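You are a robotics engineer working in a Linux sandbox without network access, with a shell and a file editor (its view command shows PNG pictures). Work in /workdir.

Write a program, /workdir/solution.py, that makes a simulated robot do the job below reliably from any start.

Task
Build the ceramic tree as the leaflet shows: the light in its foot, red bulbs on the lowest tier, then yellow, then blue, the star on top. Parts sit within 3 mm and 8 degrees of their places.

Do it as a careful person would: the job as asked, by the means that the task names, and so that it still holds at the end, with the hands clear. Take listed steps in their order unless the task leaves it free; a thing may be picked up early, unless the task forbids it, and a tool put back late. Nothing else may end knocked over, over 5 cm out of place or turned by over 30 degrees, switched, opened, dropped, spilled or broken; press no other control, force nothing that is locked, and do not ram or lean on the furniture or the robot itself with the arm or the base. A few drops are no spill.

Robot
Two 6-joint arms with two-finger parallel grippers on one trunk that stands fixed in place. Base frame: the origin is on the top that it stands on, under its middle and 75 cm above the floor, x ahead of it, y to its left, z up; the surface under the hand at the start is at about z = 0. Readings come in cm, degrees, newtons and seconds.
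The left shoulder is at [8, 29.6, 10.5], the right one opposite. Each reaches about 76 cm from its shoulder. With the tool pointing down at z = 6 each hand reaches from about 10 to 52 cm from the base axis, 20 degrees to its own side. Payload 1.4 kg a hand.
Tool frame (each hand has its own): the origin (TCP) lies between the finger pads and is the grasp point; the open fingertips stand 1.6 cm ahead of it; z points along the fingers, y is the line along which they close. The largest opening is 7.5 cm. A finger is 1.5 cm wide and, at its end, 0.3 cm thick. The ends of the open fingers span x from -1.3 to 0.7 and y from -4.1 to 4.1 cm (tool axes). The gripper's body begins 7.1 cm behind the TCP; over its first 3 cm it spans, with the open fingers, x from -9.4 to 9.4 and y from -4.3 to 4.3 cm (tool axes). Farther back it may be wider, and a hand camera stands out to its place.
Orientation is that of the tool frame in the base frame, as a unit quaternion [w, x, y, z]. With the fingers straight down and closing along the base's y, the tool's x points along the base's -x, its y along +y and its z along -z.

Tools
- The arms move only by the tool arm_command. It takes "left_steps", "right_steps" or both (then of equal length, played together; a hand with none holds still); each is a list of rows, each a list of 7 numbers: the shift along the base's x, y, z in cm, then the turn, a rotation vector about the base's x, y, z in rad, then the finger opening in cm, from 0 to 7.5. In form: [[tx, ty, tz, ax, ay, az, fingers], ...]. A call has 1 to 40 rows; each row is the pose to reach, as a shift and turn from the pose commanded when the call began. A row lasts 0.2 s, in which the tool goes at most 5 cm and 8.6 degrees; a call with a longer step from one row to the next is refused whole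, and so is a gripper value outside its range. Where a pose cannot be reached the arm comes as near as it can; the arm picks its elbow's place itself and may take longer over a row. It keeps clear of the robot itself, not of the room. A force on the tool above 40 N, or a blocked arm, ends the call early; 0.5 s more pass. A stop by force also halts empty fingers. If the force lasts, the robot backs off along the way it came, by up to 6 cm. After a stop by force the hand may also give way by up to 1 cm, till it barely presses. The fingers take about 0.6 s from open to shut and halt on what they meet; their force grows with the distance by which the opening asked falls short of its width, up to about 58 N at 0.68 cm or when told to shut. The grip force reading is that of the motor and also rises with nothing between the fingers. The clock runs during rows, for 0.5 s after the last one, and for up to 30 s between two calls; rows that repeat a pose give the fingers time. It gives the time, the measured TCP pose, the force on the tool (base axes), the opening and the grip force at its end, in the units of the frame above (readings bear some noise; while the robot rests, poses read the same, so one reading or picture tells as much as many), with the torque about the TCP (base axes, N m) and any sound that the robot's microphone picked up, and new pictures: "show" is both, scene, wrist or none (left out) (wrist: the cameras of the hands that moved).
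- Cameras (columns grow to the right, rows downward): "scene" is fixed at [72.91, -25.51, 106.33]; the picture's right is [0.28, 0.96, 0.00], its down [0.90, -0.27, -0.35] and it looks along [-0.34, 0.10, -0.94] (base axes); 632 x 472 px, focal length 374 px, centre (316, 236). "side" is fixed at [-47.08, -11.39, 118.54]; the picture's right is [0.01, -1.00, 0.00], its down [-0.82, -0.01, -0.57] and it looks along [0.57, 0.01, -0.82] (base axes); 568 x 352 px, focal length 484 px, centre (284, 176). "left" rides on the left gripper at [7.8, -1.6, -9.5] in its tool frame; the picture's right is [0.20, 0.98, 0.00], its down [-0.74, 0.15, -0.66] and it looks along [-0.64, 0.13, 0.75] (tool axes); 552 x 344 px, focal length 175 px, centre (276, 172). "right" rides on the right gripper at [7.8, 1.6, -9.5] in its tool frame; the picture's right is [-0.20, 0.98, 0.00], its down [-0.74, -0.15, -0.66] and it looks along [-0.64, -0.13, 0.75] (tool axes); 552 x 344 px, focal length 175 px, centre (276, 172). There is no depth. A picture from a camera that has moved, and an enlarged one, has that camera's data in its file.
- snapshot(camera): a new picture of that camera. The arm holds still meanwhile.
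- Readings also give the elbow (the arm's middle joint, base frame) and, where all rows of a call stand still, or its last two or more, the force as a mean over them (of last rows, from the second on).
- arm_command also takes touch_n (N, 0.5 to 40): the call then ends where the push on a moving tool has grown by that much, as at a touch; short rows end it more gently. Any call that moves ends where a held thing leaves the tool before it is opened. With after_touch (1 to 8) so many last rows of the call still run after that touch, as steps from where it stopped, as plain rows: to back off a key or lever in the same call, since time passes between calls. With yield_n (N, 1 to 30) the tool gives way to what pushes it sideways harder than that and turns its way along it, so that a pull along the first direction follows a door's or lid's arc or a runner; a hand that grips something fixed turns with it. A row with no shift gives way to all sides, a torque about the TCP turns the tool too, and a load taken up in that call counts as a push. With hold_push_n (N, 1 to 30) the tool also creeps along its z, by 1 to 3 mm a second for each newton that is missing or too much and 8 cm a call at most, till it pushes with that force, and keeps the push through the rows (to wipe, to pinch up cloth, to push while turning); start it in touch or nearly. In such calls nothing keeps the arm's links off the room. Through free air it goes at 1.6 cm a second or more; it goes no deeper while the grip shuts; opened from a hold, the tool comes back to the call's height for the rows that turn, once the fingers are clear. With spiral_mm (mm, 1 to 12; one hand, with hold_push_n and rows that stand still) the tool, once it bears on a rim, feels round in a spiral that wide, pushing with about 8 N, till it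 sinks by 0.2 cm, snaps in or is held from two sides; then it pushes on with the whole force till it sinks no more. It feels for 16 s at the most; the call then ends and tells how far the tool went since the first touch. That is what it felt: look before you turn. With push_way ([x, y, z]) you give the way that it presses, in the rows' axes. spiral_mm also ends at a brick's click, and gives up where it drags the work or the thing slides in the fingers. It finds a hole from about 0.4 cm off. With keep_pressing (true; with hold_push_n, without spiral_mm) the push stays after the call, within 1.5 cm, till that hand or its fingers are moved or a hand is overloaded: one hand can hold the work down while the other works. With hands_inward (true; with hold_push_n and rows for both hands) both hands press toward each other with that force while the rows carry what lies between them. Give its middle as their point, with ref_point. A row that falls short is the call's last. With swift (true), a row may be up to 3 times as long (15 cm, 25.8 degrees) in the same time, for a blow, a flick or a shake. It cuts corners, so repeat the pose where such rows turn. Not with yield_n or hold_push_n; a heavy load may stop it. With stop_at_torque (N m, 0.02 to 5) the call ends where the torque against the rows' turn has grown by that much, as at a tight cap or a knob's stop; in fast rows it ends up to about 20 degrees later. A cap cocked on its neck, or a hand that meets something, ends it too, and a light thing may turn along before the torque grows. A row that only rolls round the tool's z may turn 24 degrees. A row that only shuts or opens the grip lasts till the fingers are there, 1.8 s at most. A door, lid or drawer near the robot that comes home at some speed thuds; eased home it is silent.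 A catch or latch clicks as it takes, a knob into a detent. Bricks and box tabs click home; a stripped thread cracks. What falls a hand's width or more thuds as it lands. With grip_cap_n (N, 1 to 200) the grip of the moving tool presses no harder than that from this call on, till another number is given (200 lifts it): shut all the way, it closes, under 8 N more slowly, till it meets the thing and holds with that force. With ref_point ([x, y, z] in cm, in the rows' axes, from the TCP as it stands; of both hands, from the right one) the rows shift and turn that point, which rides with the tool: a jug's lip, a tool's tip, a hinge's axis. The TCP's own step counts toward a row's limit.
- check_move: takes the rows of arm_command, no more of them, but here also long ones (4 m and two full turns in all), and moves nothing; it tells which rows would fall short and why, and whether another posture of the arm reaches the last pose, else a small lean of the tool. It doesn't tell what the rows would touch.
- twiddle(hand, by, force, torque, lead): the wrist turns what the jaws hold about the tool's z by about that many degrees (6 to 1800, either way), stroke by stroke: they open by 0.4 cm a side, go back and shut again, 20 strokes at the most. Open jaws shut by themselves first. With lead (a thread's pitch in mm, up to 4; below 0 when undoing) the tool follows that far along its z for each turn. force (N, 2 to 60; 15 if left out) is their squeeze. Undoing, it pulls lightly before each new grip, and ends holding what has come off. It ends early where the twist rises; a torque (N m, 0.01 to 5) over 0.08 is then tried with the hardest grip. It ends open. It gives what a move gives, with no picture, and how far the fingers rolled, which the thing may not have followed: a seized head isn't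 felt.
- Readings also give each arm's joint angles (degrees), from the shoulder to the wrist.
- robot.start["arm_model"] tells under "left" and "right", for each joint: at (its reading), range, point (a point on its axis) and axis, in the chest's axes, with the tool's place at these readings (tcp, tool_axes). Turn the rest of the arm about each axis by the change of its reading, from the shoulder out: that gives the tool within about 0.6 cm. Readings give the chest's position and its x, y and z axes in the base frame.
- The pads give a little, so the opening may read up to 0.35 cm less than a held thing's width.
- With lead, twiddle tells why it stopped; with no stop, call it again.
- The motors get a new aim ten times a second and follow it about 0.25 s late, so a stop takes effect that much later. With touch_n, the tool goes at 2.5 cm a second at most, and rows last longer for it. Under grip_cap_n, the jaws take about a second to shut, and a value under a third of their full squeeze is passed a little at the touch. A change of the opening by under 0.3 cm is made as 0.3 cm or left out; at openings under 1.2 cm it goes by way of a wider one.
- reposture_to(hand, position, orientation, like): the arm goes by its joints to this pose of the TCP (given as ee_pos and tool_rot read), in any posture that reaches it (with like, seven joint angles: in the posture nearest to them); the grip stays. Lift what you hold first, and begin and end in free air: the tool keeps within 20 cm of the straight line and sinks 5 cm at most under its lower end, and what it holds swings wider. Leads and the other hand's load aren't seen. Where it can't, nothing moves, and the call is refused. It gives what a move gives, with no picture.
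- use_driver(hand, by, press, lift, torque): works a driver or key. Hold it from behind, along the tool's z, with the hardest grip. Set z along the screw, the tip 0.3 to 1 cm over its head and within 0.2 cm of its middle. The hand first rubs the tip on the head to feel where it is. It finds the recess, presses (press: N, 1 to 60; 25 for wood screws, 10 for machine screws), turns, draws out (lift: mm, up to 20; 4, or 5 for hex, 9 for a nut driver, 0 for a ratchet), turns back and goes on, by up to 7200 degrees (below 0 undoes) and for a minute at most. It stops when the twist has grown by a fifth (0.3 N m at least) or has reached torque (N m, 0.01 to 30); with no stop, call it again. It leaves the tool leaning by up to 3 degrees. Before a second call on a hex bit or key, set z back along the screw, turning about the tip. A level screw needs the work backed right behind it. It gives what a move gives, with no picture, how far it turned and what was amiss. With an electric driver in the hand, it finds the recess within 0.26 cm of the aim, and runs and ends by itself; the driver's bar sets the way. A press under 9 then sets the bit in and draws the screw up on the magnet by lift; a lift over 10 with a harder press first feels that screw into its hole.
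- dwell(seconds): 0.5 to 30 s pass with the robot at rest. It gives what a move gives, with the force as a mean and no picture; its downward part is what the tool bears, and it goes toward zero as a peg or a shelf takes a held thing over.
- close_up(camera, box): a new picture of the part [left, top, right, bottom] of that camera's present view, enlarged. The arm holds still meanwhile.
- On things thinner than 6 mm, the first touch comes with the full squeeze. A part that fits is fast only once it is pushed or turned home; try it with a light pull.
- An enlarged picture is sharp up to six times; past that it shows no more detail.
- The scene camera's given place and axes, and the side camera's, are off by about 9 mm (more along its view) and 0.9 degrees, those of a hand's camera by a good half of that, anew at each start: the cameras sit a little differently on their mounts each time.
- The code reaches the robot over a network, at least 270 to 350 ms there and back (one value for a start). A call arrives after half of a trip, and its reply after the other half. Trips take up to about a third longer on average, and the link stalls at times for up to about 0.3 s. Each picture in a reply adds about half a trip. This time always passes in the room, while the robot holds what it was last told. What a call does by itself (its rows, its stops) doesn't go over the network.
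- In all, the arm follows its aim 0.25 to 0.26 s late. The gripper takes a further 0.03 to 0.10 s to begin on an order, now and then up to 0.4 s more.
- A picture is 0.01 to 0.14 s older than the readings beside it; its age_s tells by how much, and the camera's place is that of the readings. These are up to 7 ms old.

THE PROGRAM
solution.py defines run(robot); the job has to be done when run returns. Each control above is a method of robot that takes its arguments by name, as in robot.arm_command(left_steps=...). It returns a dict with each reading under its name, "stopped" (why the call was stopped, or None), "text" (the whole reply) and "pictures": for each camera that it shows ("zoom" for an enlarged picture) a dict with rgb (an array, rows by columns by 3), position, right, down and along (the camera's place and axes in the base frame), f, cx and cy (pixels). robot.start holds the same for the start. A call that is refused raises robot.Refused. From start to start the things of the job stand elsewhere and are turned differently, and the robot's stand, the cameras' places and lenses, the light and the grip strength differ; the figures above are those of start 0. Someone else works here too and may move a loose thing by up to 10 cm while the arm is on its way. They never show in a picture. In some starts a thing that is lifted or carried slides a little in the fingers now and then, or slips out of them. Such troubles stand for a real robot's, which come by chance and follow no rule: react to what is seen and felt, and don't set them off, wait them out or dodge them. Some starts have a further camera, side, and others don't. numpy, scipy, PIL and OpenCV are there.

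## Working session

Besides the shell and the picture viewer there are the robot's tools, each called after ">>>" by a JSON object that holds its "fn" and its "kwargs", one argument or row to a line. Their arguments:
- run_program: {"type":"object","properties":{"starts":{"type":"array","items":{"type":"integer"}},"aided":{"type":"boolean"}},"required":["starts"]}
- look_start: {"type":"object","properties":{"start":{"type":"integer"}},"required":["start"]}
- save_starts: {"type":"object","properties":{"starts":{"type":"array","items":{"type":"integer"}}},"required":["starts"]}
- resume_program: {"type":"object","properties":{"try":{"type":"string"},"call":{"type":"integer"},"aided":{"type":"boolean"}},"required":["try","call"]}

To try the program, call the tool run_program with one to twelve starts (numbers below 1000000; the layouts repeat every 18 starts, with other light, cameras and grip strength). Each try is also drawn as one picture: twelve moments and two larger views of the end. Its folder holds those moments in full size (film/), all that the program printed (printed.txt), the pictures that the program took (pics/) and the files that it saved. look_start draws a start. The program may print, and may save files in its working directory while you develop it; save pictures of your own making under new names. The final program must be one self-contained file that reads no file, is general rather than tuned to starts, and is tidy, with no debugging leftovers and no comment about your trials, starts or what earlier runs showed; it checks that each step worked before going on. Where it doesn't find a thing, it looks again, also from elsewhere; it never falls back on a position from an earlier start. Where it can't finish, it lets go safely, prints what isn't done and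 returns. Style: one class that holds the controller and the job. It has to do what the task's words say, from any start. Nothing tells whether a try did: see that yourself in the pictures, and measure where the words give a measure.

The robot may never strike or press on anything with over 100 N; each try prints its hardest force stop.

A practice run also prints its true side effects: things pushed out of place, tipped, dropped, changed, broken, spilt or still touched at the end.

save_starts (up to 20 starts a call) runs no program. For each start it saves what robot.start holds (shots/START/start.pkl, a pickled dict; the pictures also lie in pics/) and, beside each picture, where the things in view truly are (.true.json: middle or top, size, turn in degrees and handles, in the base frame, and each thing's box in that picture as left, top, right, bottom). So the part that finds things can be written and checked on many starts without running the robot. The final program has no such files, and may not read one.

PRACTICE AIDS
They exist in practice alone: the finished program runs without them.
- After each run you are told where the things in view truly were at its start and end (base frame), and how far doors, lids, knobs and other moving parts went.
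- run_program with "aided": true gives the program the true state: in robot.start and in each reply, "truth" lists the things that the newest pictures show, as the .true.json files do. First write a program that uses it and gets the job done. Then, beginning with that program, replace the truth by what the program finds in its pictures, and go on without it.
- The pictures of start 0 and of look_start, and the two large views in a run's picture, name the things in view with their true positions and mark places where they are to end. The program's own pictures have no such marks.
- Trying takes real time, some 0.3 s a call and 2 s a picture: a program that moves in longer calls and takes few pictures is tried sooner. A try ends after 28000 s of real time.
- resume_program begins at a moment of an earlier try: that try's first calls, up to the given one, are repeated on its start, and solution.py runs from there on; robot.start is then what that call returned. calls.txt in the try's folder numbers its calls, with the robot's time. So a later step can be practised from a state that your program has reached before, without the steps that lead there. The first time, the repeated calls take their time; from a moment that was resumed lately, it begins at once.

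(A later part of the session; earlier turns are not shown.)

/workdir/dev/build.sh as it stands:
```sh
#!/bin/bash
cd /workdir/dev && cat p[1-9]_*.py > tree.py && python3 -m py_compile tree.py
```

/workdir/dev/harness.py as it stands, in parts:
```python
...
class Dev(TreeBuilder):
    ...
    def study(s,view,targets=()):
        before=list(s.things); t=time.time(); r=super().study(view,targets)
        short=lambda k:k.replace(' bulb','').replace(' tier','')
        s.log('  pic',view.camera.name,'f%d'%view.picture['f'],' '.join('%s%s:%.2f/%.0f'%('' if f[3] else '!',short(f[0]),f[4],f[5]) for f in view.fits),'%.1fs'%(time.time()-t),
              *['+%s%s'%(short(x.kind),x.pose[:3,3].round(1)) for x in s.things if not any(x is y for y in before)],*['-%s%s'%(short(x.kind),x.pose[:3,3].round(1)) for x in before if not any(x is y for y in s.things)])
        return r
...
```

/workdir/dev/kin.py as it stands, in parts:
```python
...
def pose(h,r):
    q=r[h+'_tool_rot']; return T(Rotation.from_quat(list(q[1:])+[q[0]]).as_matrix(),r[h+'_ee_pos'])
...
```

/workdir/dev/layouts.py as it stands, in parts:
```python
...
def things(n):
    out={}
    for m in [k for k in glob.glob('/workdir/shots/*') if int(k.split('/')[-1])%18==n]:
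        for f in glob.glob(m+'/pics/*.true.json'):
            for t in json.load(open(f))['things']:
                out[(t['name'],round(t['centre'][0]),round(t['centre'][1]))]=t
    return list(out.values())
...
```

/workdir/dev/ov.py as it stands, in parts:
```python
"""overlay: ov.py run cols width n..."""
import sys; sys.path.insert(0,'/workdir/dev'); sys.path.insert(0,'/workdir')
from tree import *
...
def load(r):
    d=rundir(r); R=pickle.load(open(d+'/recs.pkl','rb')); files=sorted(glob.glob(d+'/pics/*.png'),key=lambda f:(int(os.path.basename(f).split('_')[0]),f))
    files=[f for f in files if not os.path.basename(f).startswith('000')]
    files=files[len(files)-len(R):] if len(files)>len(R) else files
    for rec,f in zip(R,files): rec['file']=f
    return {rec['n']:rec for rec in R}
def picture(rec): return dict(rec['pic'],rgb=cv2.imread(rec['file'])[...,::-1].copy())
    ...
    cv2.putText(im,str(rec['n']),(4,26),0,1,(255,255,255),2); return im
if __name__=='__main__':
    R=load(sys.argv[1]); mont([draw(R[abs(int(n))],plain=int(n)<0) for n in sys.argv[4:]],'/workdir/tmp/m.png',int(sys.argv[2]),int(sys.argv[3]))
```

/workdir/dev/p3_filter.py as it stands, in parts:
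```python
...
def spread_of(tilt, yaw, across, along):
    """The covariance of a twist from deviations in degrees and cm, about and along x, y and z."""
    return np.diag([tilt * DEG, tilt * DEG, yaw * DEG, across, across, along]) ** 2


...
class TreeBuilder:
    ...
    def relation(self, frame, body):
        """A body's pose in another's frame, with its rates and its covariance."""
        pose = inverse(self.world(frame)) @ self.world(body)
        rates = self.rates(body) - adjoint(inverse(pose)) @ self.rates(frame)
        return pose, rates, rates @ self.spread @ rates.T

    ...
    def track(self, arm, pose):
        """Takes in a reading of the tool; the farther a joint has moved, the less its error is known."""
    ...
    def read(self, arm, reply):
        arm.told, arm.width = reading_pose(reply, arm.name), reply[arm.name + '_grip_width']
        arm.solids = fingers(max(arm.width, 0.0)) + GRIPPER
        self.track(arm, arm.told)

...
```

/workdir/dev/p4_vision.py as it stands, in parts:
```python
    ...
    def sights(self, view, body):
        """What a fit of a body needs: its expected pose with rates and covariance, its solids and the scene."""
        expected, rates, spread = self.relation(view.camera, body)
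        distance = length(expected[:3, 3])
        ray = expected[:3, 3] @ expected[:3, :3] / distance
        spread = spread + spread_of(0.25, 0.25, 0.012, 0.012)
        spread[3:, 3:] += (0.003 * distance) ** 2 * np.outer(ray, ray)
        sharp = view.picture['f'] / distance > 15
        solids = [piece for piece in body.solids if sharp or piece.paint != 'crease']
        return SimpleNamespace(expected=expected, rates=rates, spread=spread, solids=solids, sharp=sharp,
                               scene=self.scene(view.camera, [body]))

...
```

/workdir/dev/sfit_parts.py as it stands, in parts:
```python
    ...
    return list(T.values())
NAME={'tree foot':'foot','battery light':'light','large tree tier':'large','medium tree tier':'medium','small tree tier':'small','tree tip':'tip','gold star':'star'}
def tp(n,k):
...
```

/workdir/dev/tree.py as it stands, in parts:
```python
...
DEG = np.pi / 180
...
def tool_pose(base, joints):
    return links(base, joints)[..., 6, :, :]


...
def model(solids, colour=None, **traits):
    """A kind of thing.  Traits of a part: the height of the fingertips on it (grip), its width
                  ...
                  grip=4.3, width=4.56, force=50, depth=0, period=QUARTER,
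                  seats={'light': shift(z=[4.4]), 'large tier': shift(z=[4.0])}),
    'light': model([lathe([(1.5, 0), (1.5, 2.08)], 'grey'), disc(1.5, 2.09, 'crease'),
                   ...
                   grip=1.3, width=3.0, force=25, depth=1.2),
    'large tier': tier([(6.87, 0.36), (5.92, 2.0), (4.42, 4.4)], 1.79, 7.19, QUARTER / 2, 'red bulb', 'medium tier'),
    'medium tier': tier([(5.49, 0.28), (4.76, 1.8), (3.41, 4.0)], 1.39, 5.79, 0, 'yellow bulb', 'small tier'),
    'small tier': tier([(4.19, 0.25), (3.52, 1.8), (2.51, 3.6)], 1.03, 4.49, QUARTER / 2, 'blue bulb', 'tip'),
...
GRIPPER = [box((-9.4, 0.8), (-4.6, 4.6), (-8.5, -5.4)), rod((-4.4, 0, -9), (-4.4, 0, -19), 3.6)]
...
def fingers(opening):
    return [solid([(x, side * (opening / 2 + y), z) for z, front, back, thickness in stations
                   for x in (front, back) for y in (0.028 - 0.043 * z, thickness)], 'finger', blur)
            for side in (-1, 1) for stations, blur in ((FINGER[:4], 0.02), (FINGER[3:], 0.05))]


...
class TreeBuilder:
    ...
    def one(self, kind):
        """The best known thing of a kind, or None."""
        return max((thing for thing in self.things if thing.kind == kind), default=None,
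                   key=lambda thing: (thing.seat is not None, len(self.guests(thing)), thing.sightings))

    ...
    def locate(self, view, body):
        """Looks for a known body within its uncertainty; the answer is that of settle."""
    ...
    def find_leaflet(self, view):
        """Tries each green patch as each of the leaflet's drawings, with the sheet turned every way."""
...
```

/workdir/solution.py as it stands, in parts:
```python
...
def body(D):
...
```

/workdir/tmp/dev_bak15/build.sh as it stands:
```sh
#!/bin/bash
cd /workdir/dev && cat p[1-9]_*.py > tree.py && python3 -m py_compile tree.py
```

View /workdir/tmp/m.png

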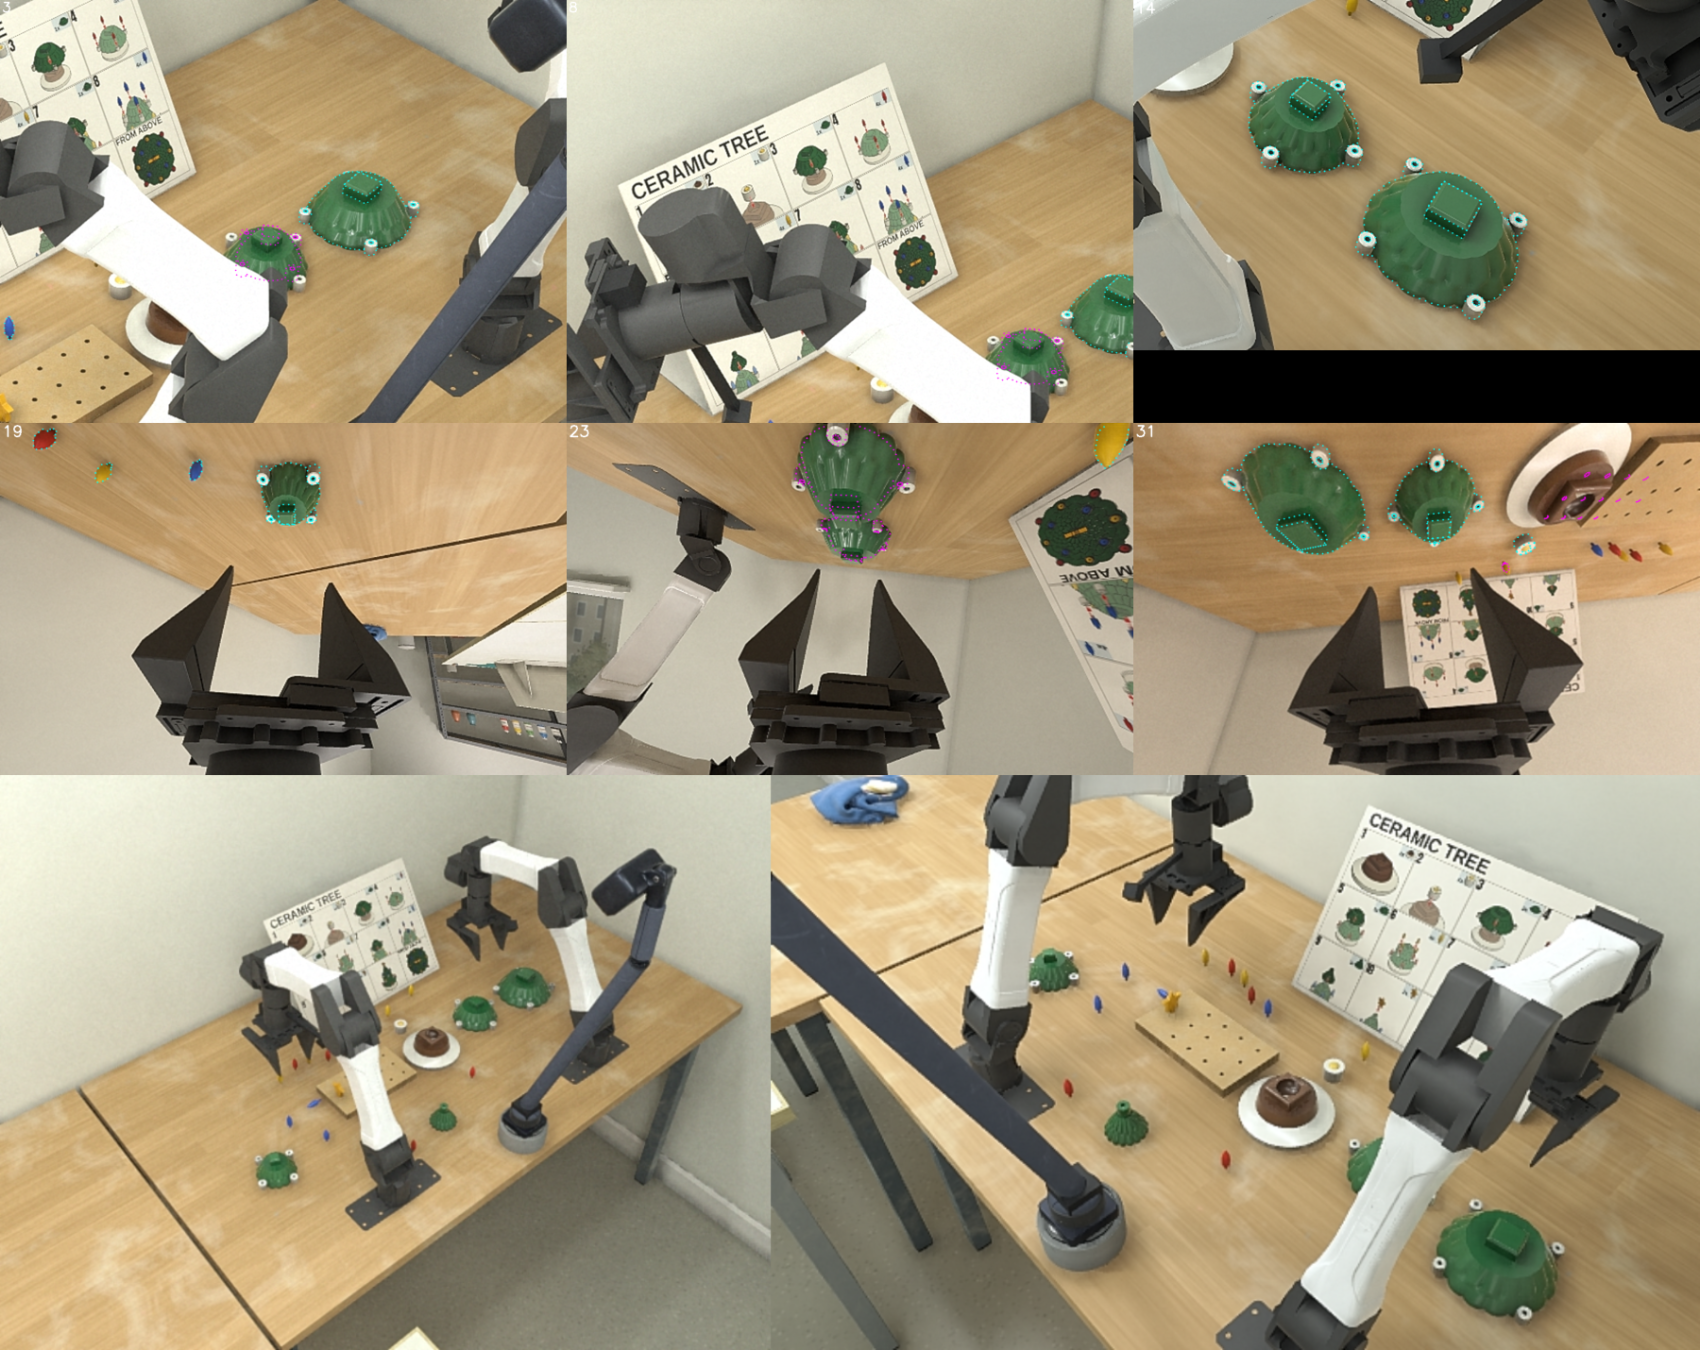

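```bash
cd /workdir; export OMP_NUM_THREADS=1 OPENBLAS_NUM_THREADS=1; ls shots | tr '\n' ' '; cat > dev/rexp.py <<'E'
"""rexp.py RUN start... : replays recorded explorations against the truth"""
import sys; sys.path[:0]=['/workdir/dev','/workdir']
from harness import *
import ov,layouts
NAME={'tree foot':'foot','battery light':'light','large tree tier':'large tier','medium tree tier':'medium tier','small tree tier':'small tier','tree tip':'tip','gold star':'star'}
def truth(n): return [(NAME.get(t['name'],t['name'].replace(' peg','')),np.array(t['centre'])) for t in layouts.things(n%18)]
def score(D,T,tag):
    out=''
    for t in D.things:
        if t.kind in('foot','large tier','medium tier','small tier'):
            c=[p for k,p in T if k==t.kind]
            if not c: continue
            W,_,S=D.relation(None,t); e=W[:2,3]-c[0][:2]; S=(W[:3,:3]@S[3:,3:]@W[:3,:3].T)[:2,:2]
            out+=' %s(%.1f %.1f|%.1f)'%(t.kind[0],*e,np.sqrt(e@np.linalg.solve(S,e)))
    print('  ',tag,len(D.things),out)
def replay(run,n,last=40,verbose=0):
    R=ov.load('%s:%d'%(run,n)); start=pickle.load(open('/workdir/shots/%d/start.pkl'%n,'rb')); T=truth(n)
    D=Dev(SimpleNamespace(start=start,Refused=Exception)); D.f=open('/workdir/tmp/rexp_%d.txt'%n,'w',buffering=1)
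    print(n,[(c.name,c.pose[:3,3].round(0)) for c in D.cameras if c.parent is None])
    for c in D.cameras:
        if c.parent is None and D.one('leaflet') is None: D.find_leaflet(SimpleNamespace(camera=c,picture=c.picture,planes={}))
    prev=None
    for k in sorted(R):
        rec=R[k]; D.robot.n=k
        if k>last: break
        cam=[c for c in D.cameras if c.name==rec['cam']][0]
        if prev is not None and prev is not cam:
            score(D,T,prev.name)
            if prev.parent is None and cam.parent and hasattr(D,'unsettle') and k<22: D.unsettle()
        prev=cam
        for a,(rd,_,wd) in zip(D.arms,rec['arms']): a.width=wd; a.solids=fingers(max(wd,0))+GRIPPER; D.track(a,tool_pose(a.base,rd))
        v=SimpleNamespace(camera=cam,picture=ov.picture(rec),planes={},fits=[],n=k)
        if cam.parent and v.picture['f']>300: D.locate(v,cam.parent)
        else: D.study(v)
        D.recs.append(dict(rec,fits=v.fits))
    score(D,T,prev.name); print('  ',*[a.errors[:6]/DEG for a in D.arms]); return D
if __name__=='__main__':
    os.chdir('/workdir/tmp')
    for n in sys.argv[2:]: replay(sys.argv[1],int(n))
E
python3 dev/rexp.py 17 0 1 2 3 4 > tmp/a.txt & python3 dev/rexp.py 17 5 6 8 9 13 > tmp/b.txt; wait; cat tmp/a.txt tmp/b.txt | sed 's/array//g'
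```

```text
0 1 10 1000 1001 1002 11 12 13 14 15 16 17 18 19 2 20 21 22 23 24 3 4 41 5 50003 50004 50005 59 6 7 777777 8 9 0 [('scene', ([ 73., -26., 106.])), ('side', ([-47., -11., 119.]))]
   scene 15  s(-1.2 0.7|2.3) m(-0.9 -0.2|1.6) f(-1.0 0.1|1.7) l(-0.9 -0.4|1.5)
   side 21  s(-0.5 0.3|1.1) m(-0.2 -0.3|0.9) f(-0.3 -0.2|0.8) l(-0.2 -0.5|1.0)
   left 21  s(0.8 0.6|7.0) m(0.8 -0.3|6.7) l(0.8 -0.5|7.0) f(0.1 0.7|2.9)
   right 21  s(0.9 0.2|9.7) l(1.3 -0.4|12.7) f(1.0 -0.0|9.7) m(1.0 -0.2|6.0)
   [-0.26  0.84 -1.23 -1.78 -0.97  4.56] [ 0.34  0.21 -0.33 -2.16  1.67  0.88]
1 [('scene', ([-40.,  -3.,  70.])), ('side', ([-12.,  53., 109.]))]
   scene 13  s(0.1 0.2|0.2) m(0.2 0.5|0.6)
   side 18  s(-0.3 0.1|0.6) m(-0.0 0.2|0.3) l(-0.1 -0.0|0.1) f(-0.3 0.1|0.5)
   left 16  s(-0.1 -0.0|0.3) m(0.1 0.0|0.4) l(0.1 -0.2|1.0) f(-0.1 -0.1|0.3)
   right 18  s(-0.8 -0.2|6.1) m(-0.7 -0.5|4.2) l(-0.9 -0.7|4.5) f(-0.9 -0.3|5.8)
   scene 19  s(-0.8 -0.2|6.1) m(-0.6 -0.5|4.2) l(-0.9 -0.7|4.5) f(-0.9 -0.3|5.8)
   [-0.01  0.61  0.17  1.38  1.09  0.29] [-0.82  0.28  0.43  1.87  0.36  2.4 ]
2 [('scene', ([-107.,   26.,  103.])), ('side', ([-45.,   3.,  66.]))]
   scene 17  m(2.0 -1.6|3.3) s(1.9 -1.1|3.1)
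   side 18  m(1.9 -0.9|3.5) s(1.5 -0.4|2.6)
   left 20  m(1.6 -0.2|7.2) s(1.3 0.2|8.9) f(1.1 0.5|3.7)
   right 19  s(0.9 0.1|9.9) f(0.2 0.2|1.2)
   scene 20  s(0.8 0.1|9.8) f(0.3 -0.4|3.5) m(0.6 -0.9|6.3)
   [-0.93  0.23 -0.36 -2.68  0.13  2.19] [ 0.04  1.37 -0.09 -0.66  2.08 -1.87]
3 [('scene', ([-107.,  -21.,   99.])), ('side', ([-10.,  24.,  81.]))]
   scene 16  l(1.9 -0.2|2.6) s(1.5 0.0|2.1)
   side 21  l(1.2 -0.4|2.4) s(1.0 0.1|2.0) m(1.4 -0.4|2.7) f(1.2 -0.2|2.4)
   left 21  l(-0.7 -0.2|2.2) f(-0.9 -0.2|3.3) s(-1.3 -0.0|8.8) m(-0.6 -0.4|1.7)
   right 21  l(-1.1 -0.3|6.6) f(-1.2 -0.2|8.9) s(-1.5 0.0|14.8) m(-1.1 -0.3|7.2)
   [-0.87  0.75  0.78  3.09 -2.68  3.85] [-0.2   0.22  0.91  2.44 -0.24 -0.85]
4 [('scene', ([-65.,  20.,  76.])), ('side', ([-139.,   50.,  119.]))]
   scene 18  s(-2.9 -0.7|4.5)
   side 18  s(-2.6 -0.7|4.7)
   left 19  s(-0.2 -0.1|1.5) f(-0.8 -0.0|2.7)
   right 19  s(0.0 -0.1|0.7) f(-0.1 -0.1|0.5)
   scene 20  s(0.0 -0.1|1.2) f(-0.1 -0.1|1.0) l(-0.2 -0.2|1.0)
   [-0.32  0.64  0.45 -0.29 -0.79  0.28] [ 0.23 -0.28  0.67 -0.79  0.5  -0.85]
5 [('scene', ([105., -45.,  79.])), ('side', ([-20., -14.,  79.]))]
   scene 20  s(-1.9 -0.6|2.8) f(-1.3 -0.5|2.3) m(-1.1 -0.3|1.9) l(-0.8 -0.5|1.7)
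   side 20  s(-1.1 -0.2|2.1) f(-0.7 -0.2|1.5) m(-0.4 -0.1|0.9) l(-0.3 -0.3|0.9)
   left 20  s(-0.4 0.1|1.9) f(0.0 -0.1|0.3) m(0.3 -0.1|1.4) l(0.2 -0.3|1.6)
   right 21  s(-0.6 0.4|3.9) f(-0.3 0.0|1.6) m(0.0 -0.1|0.3) l(-0.1 -0.3|0.9)
   [-0.11 -1.18  0.83  0.72 -0.99 -1.2 ] [-0.55  1.16 -0.46  2.52 -0.03  1.  ]
6 [('scene', ([100., -43.,  83.])), ('side', ([ -6., -40.,  83.]))]
   scene 20  s(0.6 3.3|5.4) m(1.8 2.1|5.0) f(1.2 2.6|5.0) l(1.3 1.7|3.8)
   side 20  s(0.8 1.7|4.1) m(1.6 1.3|4.4) f(1.2 1.4|4.0) l(1.3 1.0|3.6)
   left 20  s(-1.0 -1.0|4.3) f(-0.9 -0.8|3.2)
   right 25  s(-1.5 -0.5|13.5) f(-1.3 -0.6|11.5) m(-1.1 -0.5|5.5)
   scene 21  s(-1.6 3.1|18.0) m(-1.0 2.9|12.1) f(-1.3 2.9|15.3) l(-1.1 2.6|12.3)
   [ 0.02  1.32 -0.67  3.66  0.86  0.35] [-0.19 -0.13  0.48  4.09  1.43 -0.68]
8 [('scene', ([-66.,  16.,  89.])), ('side', ([-68.,  75., 110.]))]
   scene 17  m(-1.0 -2.9|3.7) f(-0.8 -2.4|3.6) s(-0.2 -1.8|3.0)
   side 20  m(-0.6 -2.5|3.7) f(-0.6 -2.0|3.5) s(-0.3 -1.5|2.9) l(-0.9 -2.3|3.7)
   left 20  m(0.1 -0.7|2.8) f(0.1 -0.5|2.2) s(0.2 -0.1|1.3) l(-0.1 -0.7|2.5)
   right 20  m(0.5 -0.4|4.9) f(0.4 -0.2|5.2) s(0.4 0.0|4.0) l(0.3 -0.4|4.3)
   scene 21  m(0.5 -0.5|5.0) f(0.4 -0.3|5.2) s(0.4 0.0|4.1) l(0.3 -0.4|4.4)
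   [-0.92  0.99 -0.6  -0.6  -2.17 -0.5 ] [-0.35  0.27 -0.15 -0.84 -0.24 -2.81]
9 [('scene', ([-15.,  11.,  89.])), ('side', ([-69.,  -2., 148.]))]
   scene 21  l(-0.7 -0.4|1.1) m(-0.6 -0.4|1.0) f(-0.7 -0.2|1.3) s(-0.7 0.2|1.2)
   side 21  l(-0.3 -0.3|0.7) m(-0.3 -0.3|0.7) f(-0.4 -0.2|0.9) s(-0.5 0.1|1.1)
   left 21  l(0.0 -0.0|0.1) m(0.0 -0.0|0.1) f(-0.1 0.0|0.3) s(-0.2 0.3|1.1)
   right 21  l(0.4 0.2|1.6) m(0.3 0.2|1.9) f(0.2 0.2|1.3) s(-0.0 0.4|2.6)
   [-0.67  0.06 -0.07 -0.52 -1.27 -0.61] [ 0.43 -0.37  0.35 -0.84 -0.2  -0.98]
13 [('scene', ([-68.,  91., 129.])), ('side', ([-22., -50.,  80.]))]
   scene 13  l(-1.2 -5.1|6.9) s(0.2 -3.7|5.4)
   side 16  l(-1.1 -3.5|6.2) s(0.1 -2.4|4.3) m(-0.8 -3.3|5.9)
   left 15  s(0.9 -1.0|8.7) m(0.2 -2.0|9.6)
   right 20  m(0.2 -1.4|8.6) l(-0.0 -1.6|8.9) s(4.9 1.1|11.7)
   scene 20  m(0.2 -1.4|9.0) l(-0.0 -1.6|9.1) s(5.0 1.1|12.2)
   [-1.82 -0.57 -0.35 -1.64 -1.88 -3.54] [-4.42  1.75 -0.41  2.24 -0.4   0.02]
```

```bash
cd /workdir/dev; export OMP_NUM_THREADS=1 OPENBLAS_NUM_THREADS=1; python3 - <<'E'
s=open('p4_vision.py').read()
a="""        spread = spread + spread_of(0.25, 0.25, 0.012, 0.012)
        spread[3:, 3:] += (0.003 * distance) ** 2 * np.outer(ray, ray)
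"""
b="""        size = view.picture['f'] / distance * (3.0 if body in self.arms else max(body.model.radius, 2.0))
        warp = np.hypot(0.003, (0.5 if view.camera.parent else 1.5) / size)
        spread = 1.01 * spread + spread_of(1.5 * warp / DEG, 0.25, 0.012, 0.012)
        spread[3:, 3:] += (warp * distance) ** 2 * np.outer(ray, ray)
"""
assert a in s; open('p4_vision.py','w').write(s.replace(a,b))
E
./build.sh; cd ..; cat > dev/rexp.sh <<'E'
cd /workdir; python3 dev/rexp.py 17 0 1 2 3 4 > tmp/a.txt & python3 dev/rexp.py 17 5 6 8 9 13 > tmp/b.txt; wait; cat tmp/a.txt tmp/b.txt | sed 's/array//g' | awk '/^[0-9]/{printf "\n%s:",$1; k=0; next} /^   scene/{if(k++==0) printf " | %s",$0; next} /^   (left|right)/{printf " | %s",$0}' | tr -s ' '; echo
E
bash dev/rexp.sh
```

```text
0: | scene 15 s(-1.4 0.1|1.7) m(-0.8 -0.8|1.7) f(-1.0 -0.6|1.8) l(-0.7 -1.1|1.7) | left 21 s(0.8 0.4|4.5) m(0.9 -0.6|4.8) f(0.7 -0.3|3.4) l(0.9 -0.9|4.7) | right 21 s(0.9 0.3|6.3) m(1.2 -0.5|8.0) f(1.0 -0.3|7.5) l(1.3 -0.7|7.6)
1: | scene 13 s(-0.6 0.2|0.8) m(-0.9 0.7|1.1) | left 18 s(-0.6 -0.2|1.5) m(-0.3 -0.1|0.7) l(-0.3 -0.4|1.0) f(-0.5 -0.2|1.3) | right 20 s(-0.9 -0.1|4.7) m(-0.6 -0.2|2.6) l(-0.8 -0.5|2.9) f(-0.9 -0.2|4.2)
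2: | scene 15 m(1.8 -1.6|2.4) s(1.9 -1.1|2.9) | left 20 m(1.2 -0.1|3.3) s(1.3 0.1|7.0) f(1.1 0.1|2.8) | right 20 m(0.2 -0.9|4.1) s(0.8 0.0|7.2) f(0.0 -0.3|0.7)
3: | scene 16 l(3.0 -0.5|3.2) s(1.9 0.1|2.5) | left 22 l(-0.3 -0.2|0.7) m(-0.3 -0.0|0.8) f(-0.6 -0.1|1.7) s(-1.1 0.1|4.8) | right 22 l(-0.8 -0.2|3.7) m(-0.8 -0.1|4.0) f(-1.0 -0.1|5.7) s(-1.4 0.1|8.5)
4: | scene 18 s(-3.5 -0.8|4.9) | left 21 s(-0.8 -0.6|3.2) f(-2.5 -1.4|5.2) | right 20 s(-0.3 -0.5|2.5) f(-1.0 -0.7|3.9)
5: | scene 21 s(-2.3 -0.1|3.2) f(-1.4 -0.2|2.3) m(-1.1 0.0|1.6) l(-0.8 -0.3|1.2) | left 21 s(-0.3 0.2|1.3) f(0.2 -0.2|1.1) m(0.7 -0.2|2.6) l(0.5 -0.6|2.4) | right 21 s(-0.4 0.4|2.6) f(0.1 0.0|0.5) m(0.6 -0.0|2.3) l(0.3 -0.4|1.9)
6: | scene 21 s(1.2 2.9|4.7) m(2.5 2.0|5.2) f(1.9 2.3|4.9) l(2.0 1.4|3.4) | left 20 s(-0.4 -0.9|2.2) f(-0.5 -0.6|1.6) | right 25 s(-1.3 -0.4|8.4) f(-1.0 -0.6|5.6) m(-0.6 -0.5|1.2)
8: | scene 17 m(-1.2 -2.6|3.2) f(-1.0 -2.3|3.2) s(-0.6 -1.8|2.9) | left 21 m(0.3 -0.8|2.3) f(0.1 -0.6|1.9) s(0.1 -0.1|0.7) l(0.1 -0.8|2.2) | right 21 m(0.5 -0.4|2.9) f(0.3 -0.2|2.8) s(0.3 0.1|2.2) l(0.3 -0.4|2.6)
9: | scene 21 l(-0.8 -0.3|1.0) m(-0.8 -0.1|1.1) f(-0.9 -0.2|1.5) s(-1.1 0.3|1.9) | left 21 l(0.0 0.0|0.1) m(-0.0 0.1|0.3) f(-0.2 0.0|0.5) s(-0.6 0.3|1.6) | right 21 l(0.4 0.2|1.4) m(0.3 0.3|1.5) f(0.1 0.2|1.0) s(-0.3 0.5|2.3)
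13: | scene 13 l(-0.4 -6.6|7.0) s(0.5 -4.2|5.7) | left 17 s(1.4 -0.2|4.1) m(0.5 -0.7|2.9) | right 22 s(1.2 -0.1|3.7) m(-0.4 -0.5|2.4) l(-0.8 -0.9|3.6)
```

```bash
cd /workdir; ls; ls dev; wc -l dev/p*.py; cat dev/build.sh; cat dev/harness.py; cat solution.py
```

```text
dev
mont.py
pics
runs
shots
solution.py
start0
tmp
P.pkl
P2.pkl
P3.pkl
V.pkl
V2.pkl
V3.pkl
__pycache__
base.py
build.sh
cal0.py
cal1.py
cal13.pkl
col0.py
crop.py
fing0.py
fit0.py
fit2.py
fit2v.py
fr0.py
fr1.py
fr2.py
fr3.py
fr4.py
harness.py
kin.py
layouts.py
leaf0.py
leaf1.py
leaf2.py
leaf3.py
mast.py
mast2.py
mv0.py
mv1.py
mv2.py
ortho.py
ov.py
p1_geom.py
p2_things.py
p3_filter.py
p4_vision.py
p5_motion.py
p6_job.py
p7_plan.py
p8_hands.py
p9_job.py
rep3.sh
replay.py
rexp.py
rexp.sh
sfit.py
sfit_fing.py
sfit_fing2.py
sfit_parts.py
sfit_parts2.py
shapes0.py
sview.py
t_off.py
t_start.py
tree.py
  362 dev/p1_geom.py
  227 dev/p2_things.py
  209 dev/p3_filter.py
  270 dev/p4_vision.py
  160 dev/p5_motion.py
   94 dev/p6_job.py
   89 dev/p7_plan.py
  146 dev/p8_hands.py
   99 dev/p9_job.py
 1656 total
#!/bin/bash
cd /workdir/dev && cat p[1-9]_*.py > tree.py && python3 -m py_compile tree.py
"""dev wrapper: logging, records of fits, checkpoints"""
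import sys,time,pickle,os,traceback,importlib.util
import numpy as np
np.set_printoptions(precision=2,suppress=True,linewidth=200)
import tree
from tree import *
class Proxy:
    def __init__(s,robot,log): s.robot=robot; s.start=robot.start; s.Refused=robot.Refused; s.n=0; s.npic=0; s.log=log; s.last=None; s.truth=None; s.t=0; s.clock=0; s.cap=900; s.lastmove=None
    def __getattr__(s,name):
        f=getattr(s.robot,name)
        def call(**k):
            if s.n>s.cap: raise SystemError('dev cap')
            t=time.time(); r=f(**k); s.t+=time.time()-t; s.n+=1; s.last=r
            if 'truth' in r: s.truth=r['truth']
            if 'clock' in r: s.clock=r['clock']
            if name=='arm_command':
                s.lastmove=r
                for l in r['text'].split('\n'):
                    if not l.startswith(('clock','left_','right_','chest','left joints','right joints')) and l.strip(): s.log('   TEXT',l[:200])
            return r
        return call
class Dev(TreeBuilder):
    verbose=1
    def __init__(s,robot):
        s.f=open('dbg.txt','w',buffering=1); s.t0=time.time(); s.recs=[]; s.moves=[]; s.real=robot
        s.robot=Proxy(robot,s.log); super().__init__(s.robot)
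    def log(s,*a): print('%4d %5.0f'%(s.robot.n,time.time()-s.t0),*a,file=s.f)
    def shoot(s,camera,*a,**k):
        v=super().shoot(camera,*a,**k); v.n=s.robot.n; v.fits=[]
        s.recs.append(dict(n=v.n,cam=camera.name,pic={k:v for k,v in v.picture.items() if k!='rgb'},fits=v.fits,eye=s.world(camera),
            state=[(t.kind,s.world(t)) for t in s.things],arms=[(a.reading.copy(),a.errors.copy(),a.width) for a in s.arms],truth=s.robot.last.get('truth')))
        return v
    def settle(s,view,body,sights,pose):
        keep={}; fo=tree.fit_outline
        def spy(*a): keep['fit']=fo(*a); return keep['fit']
        tree.fit_outline=spy
        try: r=super().settle(view,body,sights,pose)
        finally: tree.fit_outline=fo
        fit=keep['fit']; kind=getattr(body,'kind','hand')
        if fit is not None and hasattr(view,'fits'):
            ch=twist_of(inverse(sights.expected)@fit.pose); chi=ch@np.linalg.solve(sights.spread,ch)
            view.fits.append((kind,body.slot,fit.pose,r,fit.share,chi,fit.count,fit.information,sights.expected,getattr(body.parent,'name',getattr(body.parent,'kind',None))))
        return r
    def study(s,view,targets=()):
        before=list(s.things); t=time.time(); r=super().study(view,targets)
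        short=lambda k:k.replace(' bulb','').replace(' tier','')
        s.log('  pic',view.camera.name,'f%d'%view.picture['f'],' '.join('%s%s:%.2f/%.0f'%('' if f[3] else '!',short(f[0]),f[4],f[5]) for f in view.fits),'%.1fs'%(time.time()-t),
              *['+%s%s'%(short(x.kind),x.pose[:3,3].round(1)) for x in s.things if not any(x is y for y in before)],*['-%s%s'%(short(x.kind),x.pose[:3,3].round(1)) for x in before if not any(x is y for y in s.things)])
        return r
    def follow(s,arm,path,free=True):
        goal=tool_pose(arm.base,path[-1]); d=goal[:3,3]-arm.pose[:3,3]; caller=sys._getframe(1).f_code.co_name
        super().follow(arm,path,free)
        if caller!='route': s.log('  '+caller,d,'miss',arm.pose[:3,3]-goal[:3,3],'F',np.array(s.robot.lastmove[arm.name+'_contact_force']).round(0),'w',arm.width)
    def route(s,arm,goal,opening=None):
        t=time.time(); super().route(arm,goal,opening); s.log('  route',arm.name,arm.pose[:3,3].round(1),(arm.joints/DEG).round(0),'miss',arm.pose[:3,3]-tool_pose(arm.base,goal)[:3,3])
    def grip(s,arm,force):
        super().grip(arm,force); s.log('  grip ->',arm.width,s.robot.lastmove[arm.name+'_grip_force'])
    def release(s,arm,opening):
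        p=arm.pose[:3,3].copy(); super().release(arm,opening); s.log('  release ->',arm.width,arm.pose[:3,3]-p)
    def advance(s,*a):
        s.checkpoint()
        try: super().advance(*a)
        except Exception as e: s.log('MISHAP',e); raise
        finally: s.close(False)
    def plan(s,things,goals):
        t=time.time(); p=super().plan(things,goals)
        if p is None: return None
        st=p.station
        s.log('PLAN',p.thing.kind,s.world(p.thing)[:3,3].round(1),p.arm.name,'tilt %.0f cost %.1f'%(p.tilt/DEG,p.cost),'->',getattr(st.host,'kind','table'),st.seat,(s.world(st.host)@st.pose)[:3,3].round(1),'%.1fs'%(time.time()-t))
        return p
    def probe(s,thing,host,seat,tag):
        rel,_,S=s.relation(host,thing); off=s.world(thing)[:3,3]-(s.world(host)@seat)[:3,3]; rel=inverse(seat)@rel
        s.log('  REL',tag,off,'tilt',rel[:2,2]/DEG,'yaw %.1f'%(yaw_of(rel)/DEG),'sd',np.sqrt(np.diag(S))[3:],'host',s.world(host)[:3,3],'ht %.1f'%(np.arccos(min(1,s.world(host)[2,2]))/DEG))
    def search(s,kind): s.log('SEARCH',kind); super().search(kind)
    def audit(s): s.checkpoint(); s.log('AUDIT'); super().audit()
    def dump(s):
        for t in s.things:
            W=s.world(t); s.log('   ',t.kind,W[:3,3],'yaw %.0f tilt %.1f'%(yaw_of(W)/DEG,np.arccos(min(1,W[2,2]))/DEG),'seen',t.sightings,'sd',np.sqrt(np.diag(s.relation(None,t)[2]))[2:5]*(57,1,1))
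        for a in s.arms: s.log('   ',a.name,a.errors[:6]/DEG,'sd',np.sqrt(np.diag(s.spread))[a.slot:a.slot+6]/DEG,'cam',twist_of(inverse(a.camera.given)@a.camera.pose)*(57,57,57,1,1,1))
    def checkpoint(s):
        pickle.dump({k:getattr(s,k) for k in s.__dict__ if k not in('f','t0','recs','moves','real','robot')},open('ck_%d.pkl'%s.robot.n,'wb'))
    def restore(s,path):
        s.__dict__.update(pickle.load(open(path,'rb'))); s.robot.n=int(path.split('_')[-1][:-4])
        for t in s.things: t.model=MODELS[t.kind]; t.solids=t.model.solids
    def close(s,end=True):
        if end: s.dump(); s.log('END robot time %.0f clock %.0f'%(s.robot.t,s.robot.clock))
        pickle.dump(s.recs,open('recs.pkl','wb'))
def session(robot,body,ck=None):
    D=Dev(robot)
    try:
        if ck: D.restore(ck)
        body(D)
    except Exception: D.log(traceback.format_exc()); print('EXC',traceback.format_exc().split('\n')[-2])
    finally: D.close()
import sys; sys.path.insert(0,'/workdir/dev')
from harness import *
def body(D):
    D.explore(); D.checkpoint(); D.dump()
    need={'foot':1,'light':1,'large tier':1,'medium tier':1,'small tier':1,'tip':1,'star':1,'red bulb':4,'yellow bulb':4,'blue bulb':4,'board':1}
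    miss=lambda:{k:n-len(D.loose(k)) for k,n in need.items() if len(D.loose(k))!=n}
    print('after explore',D.robot.n,miss())
    if any(v>0 for v in miss().values()):
        for v in D.views():
            D.study(v)
            if not any(v>0 for v in miss().values()): break
        print('after search',D.robot.n,miss()); D.checkpoint()
def run(robot): session(robot,body)
```

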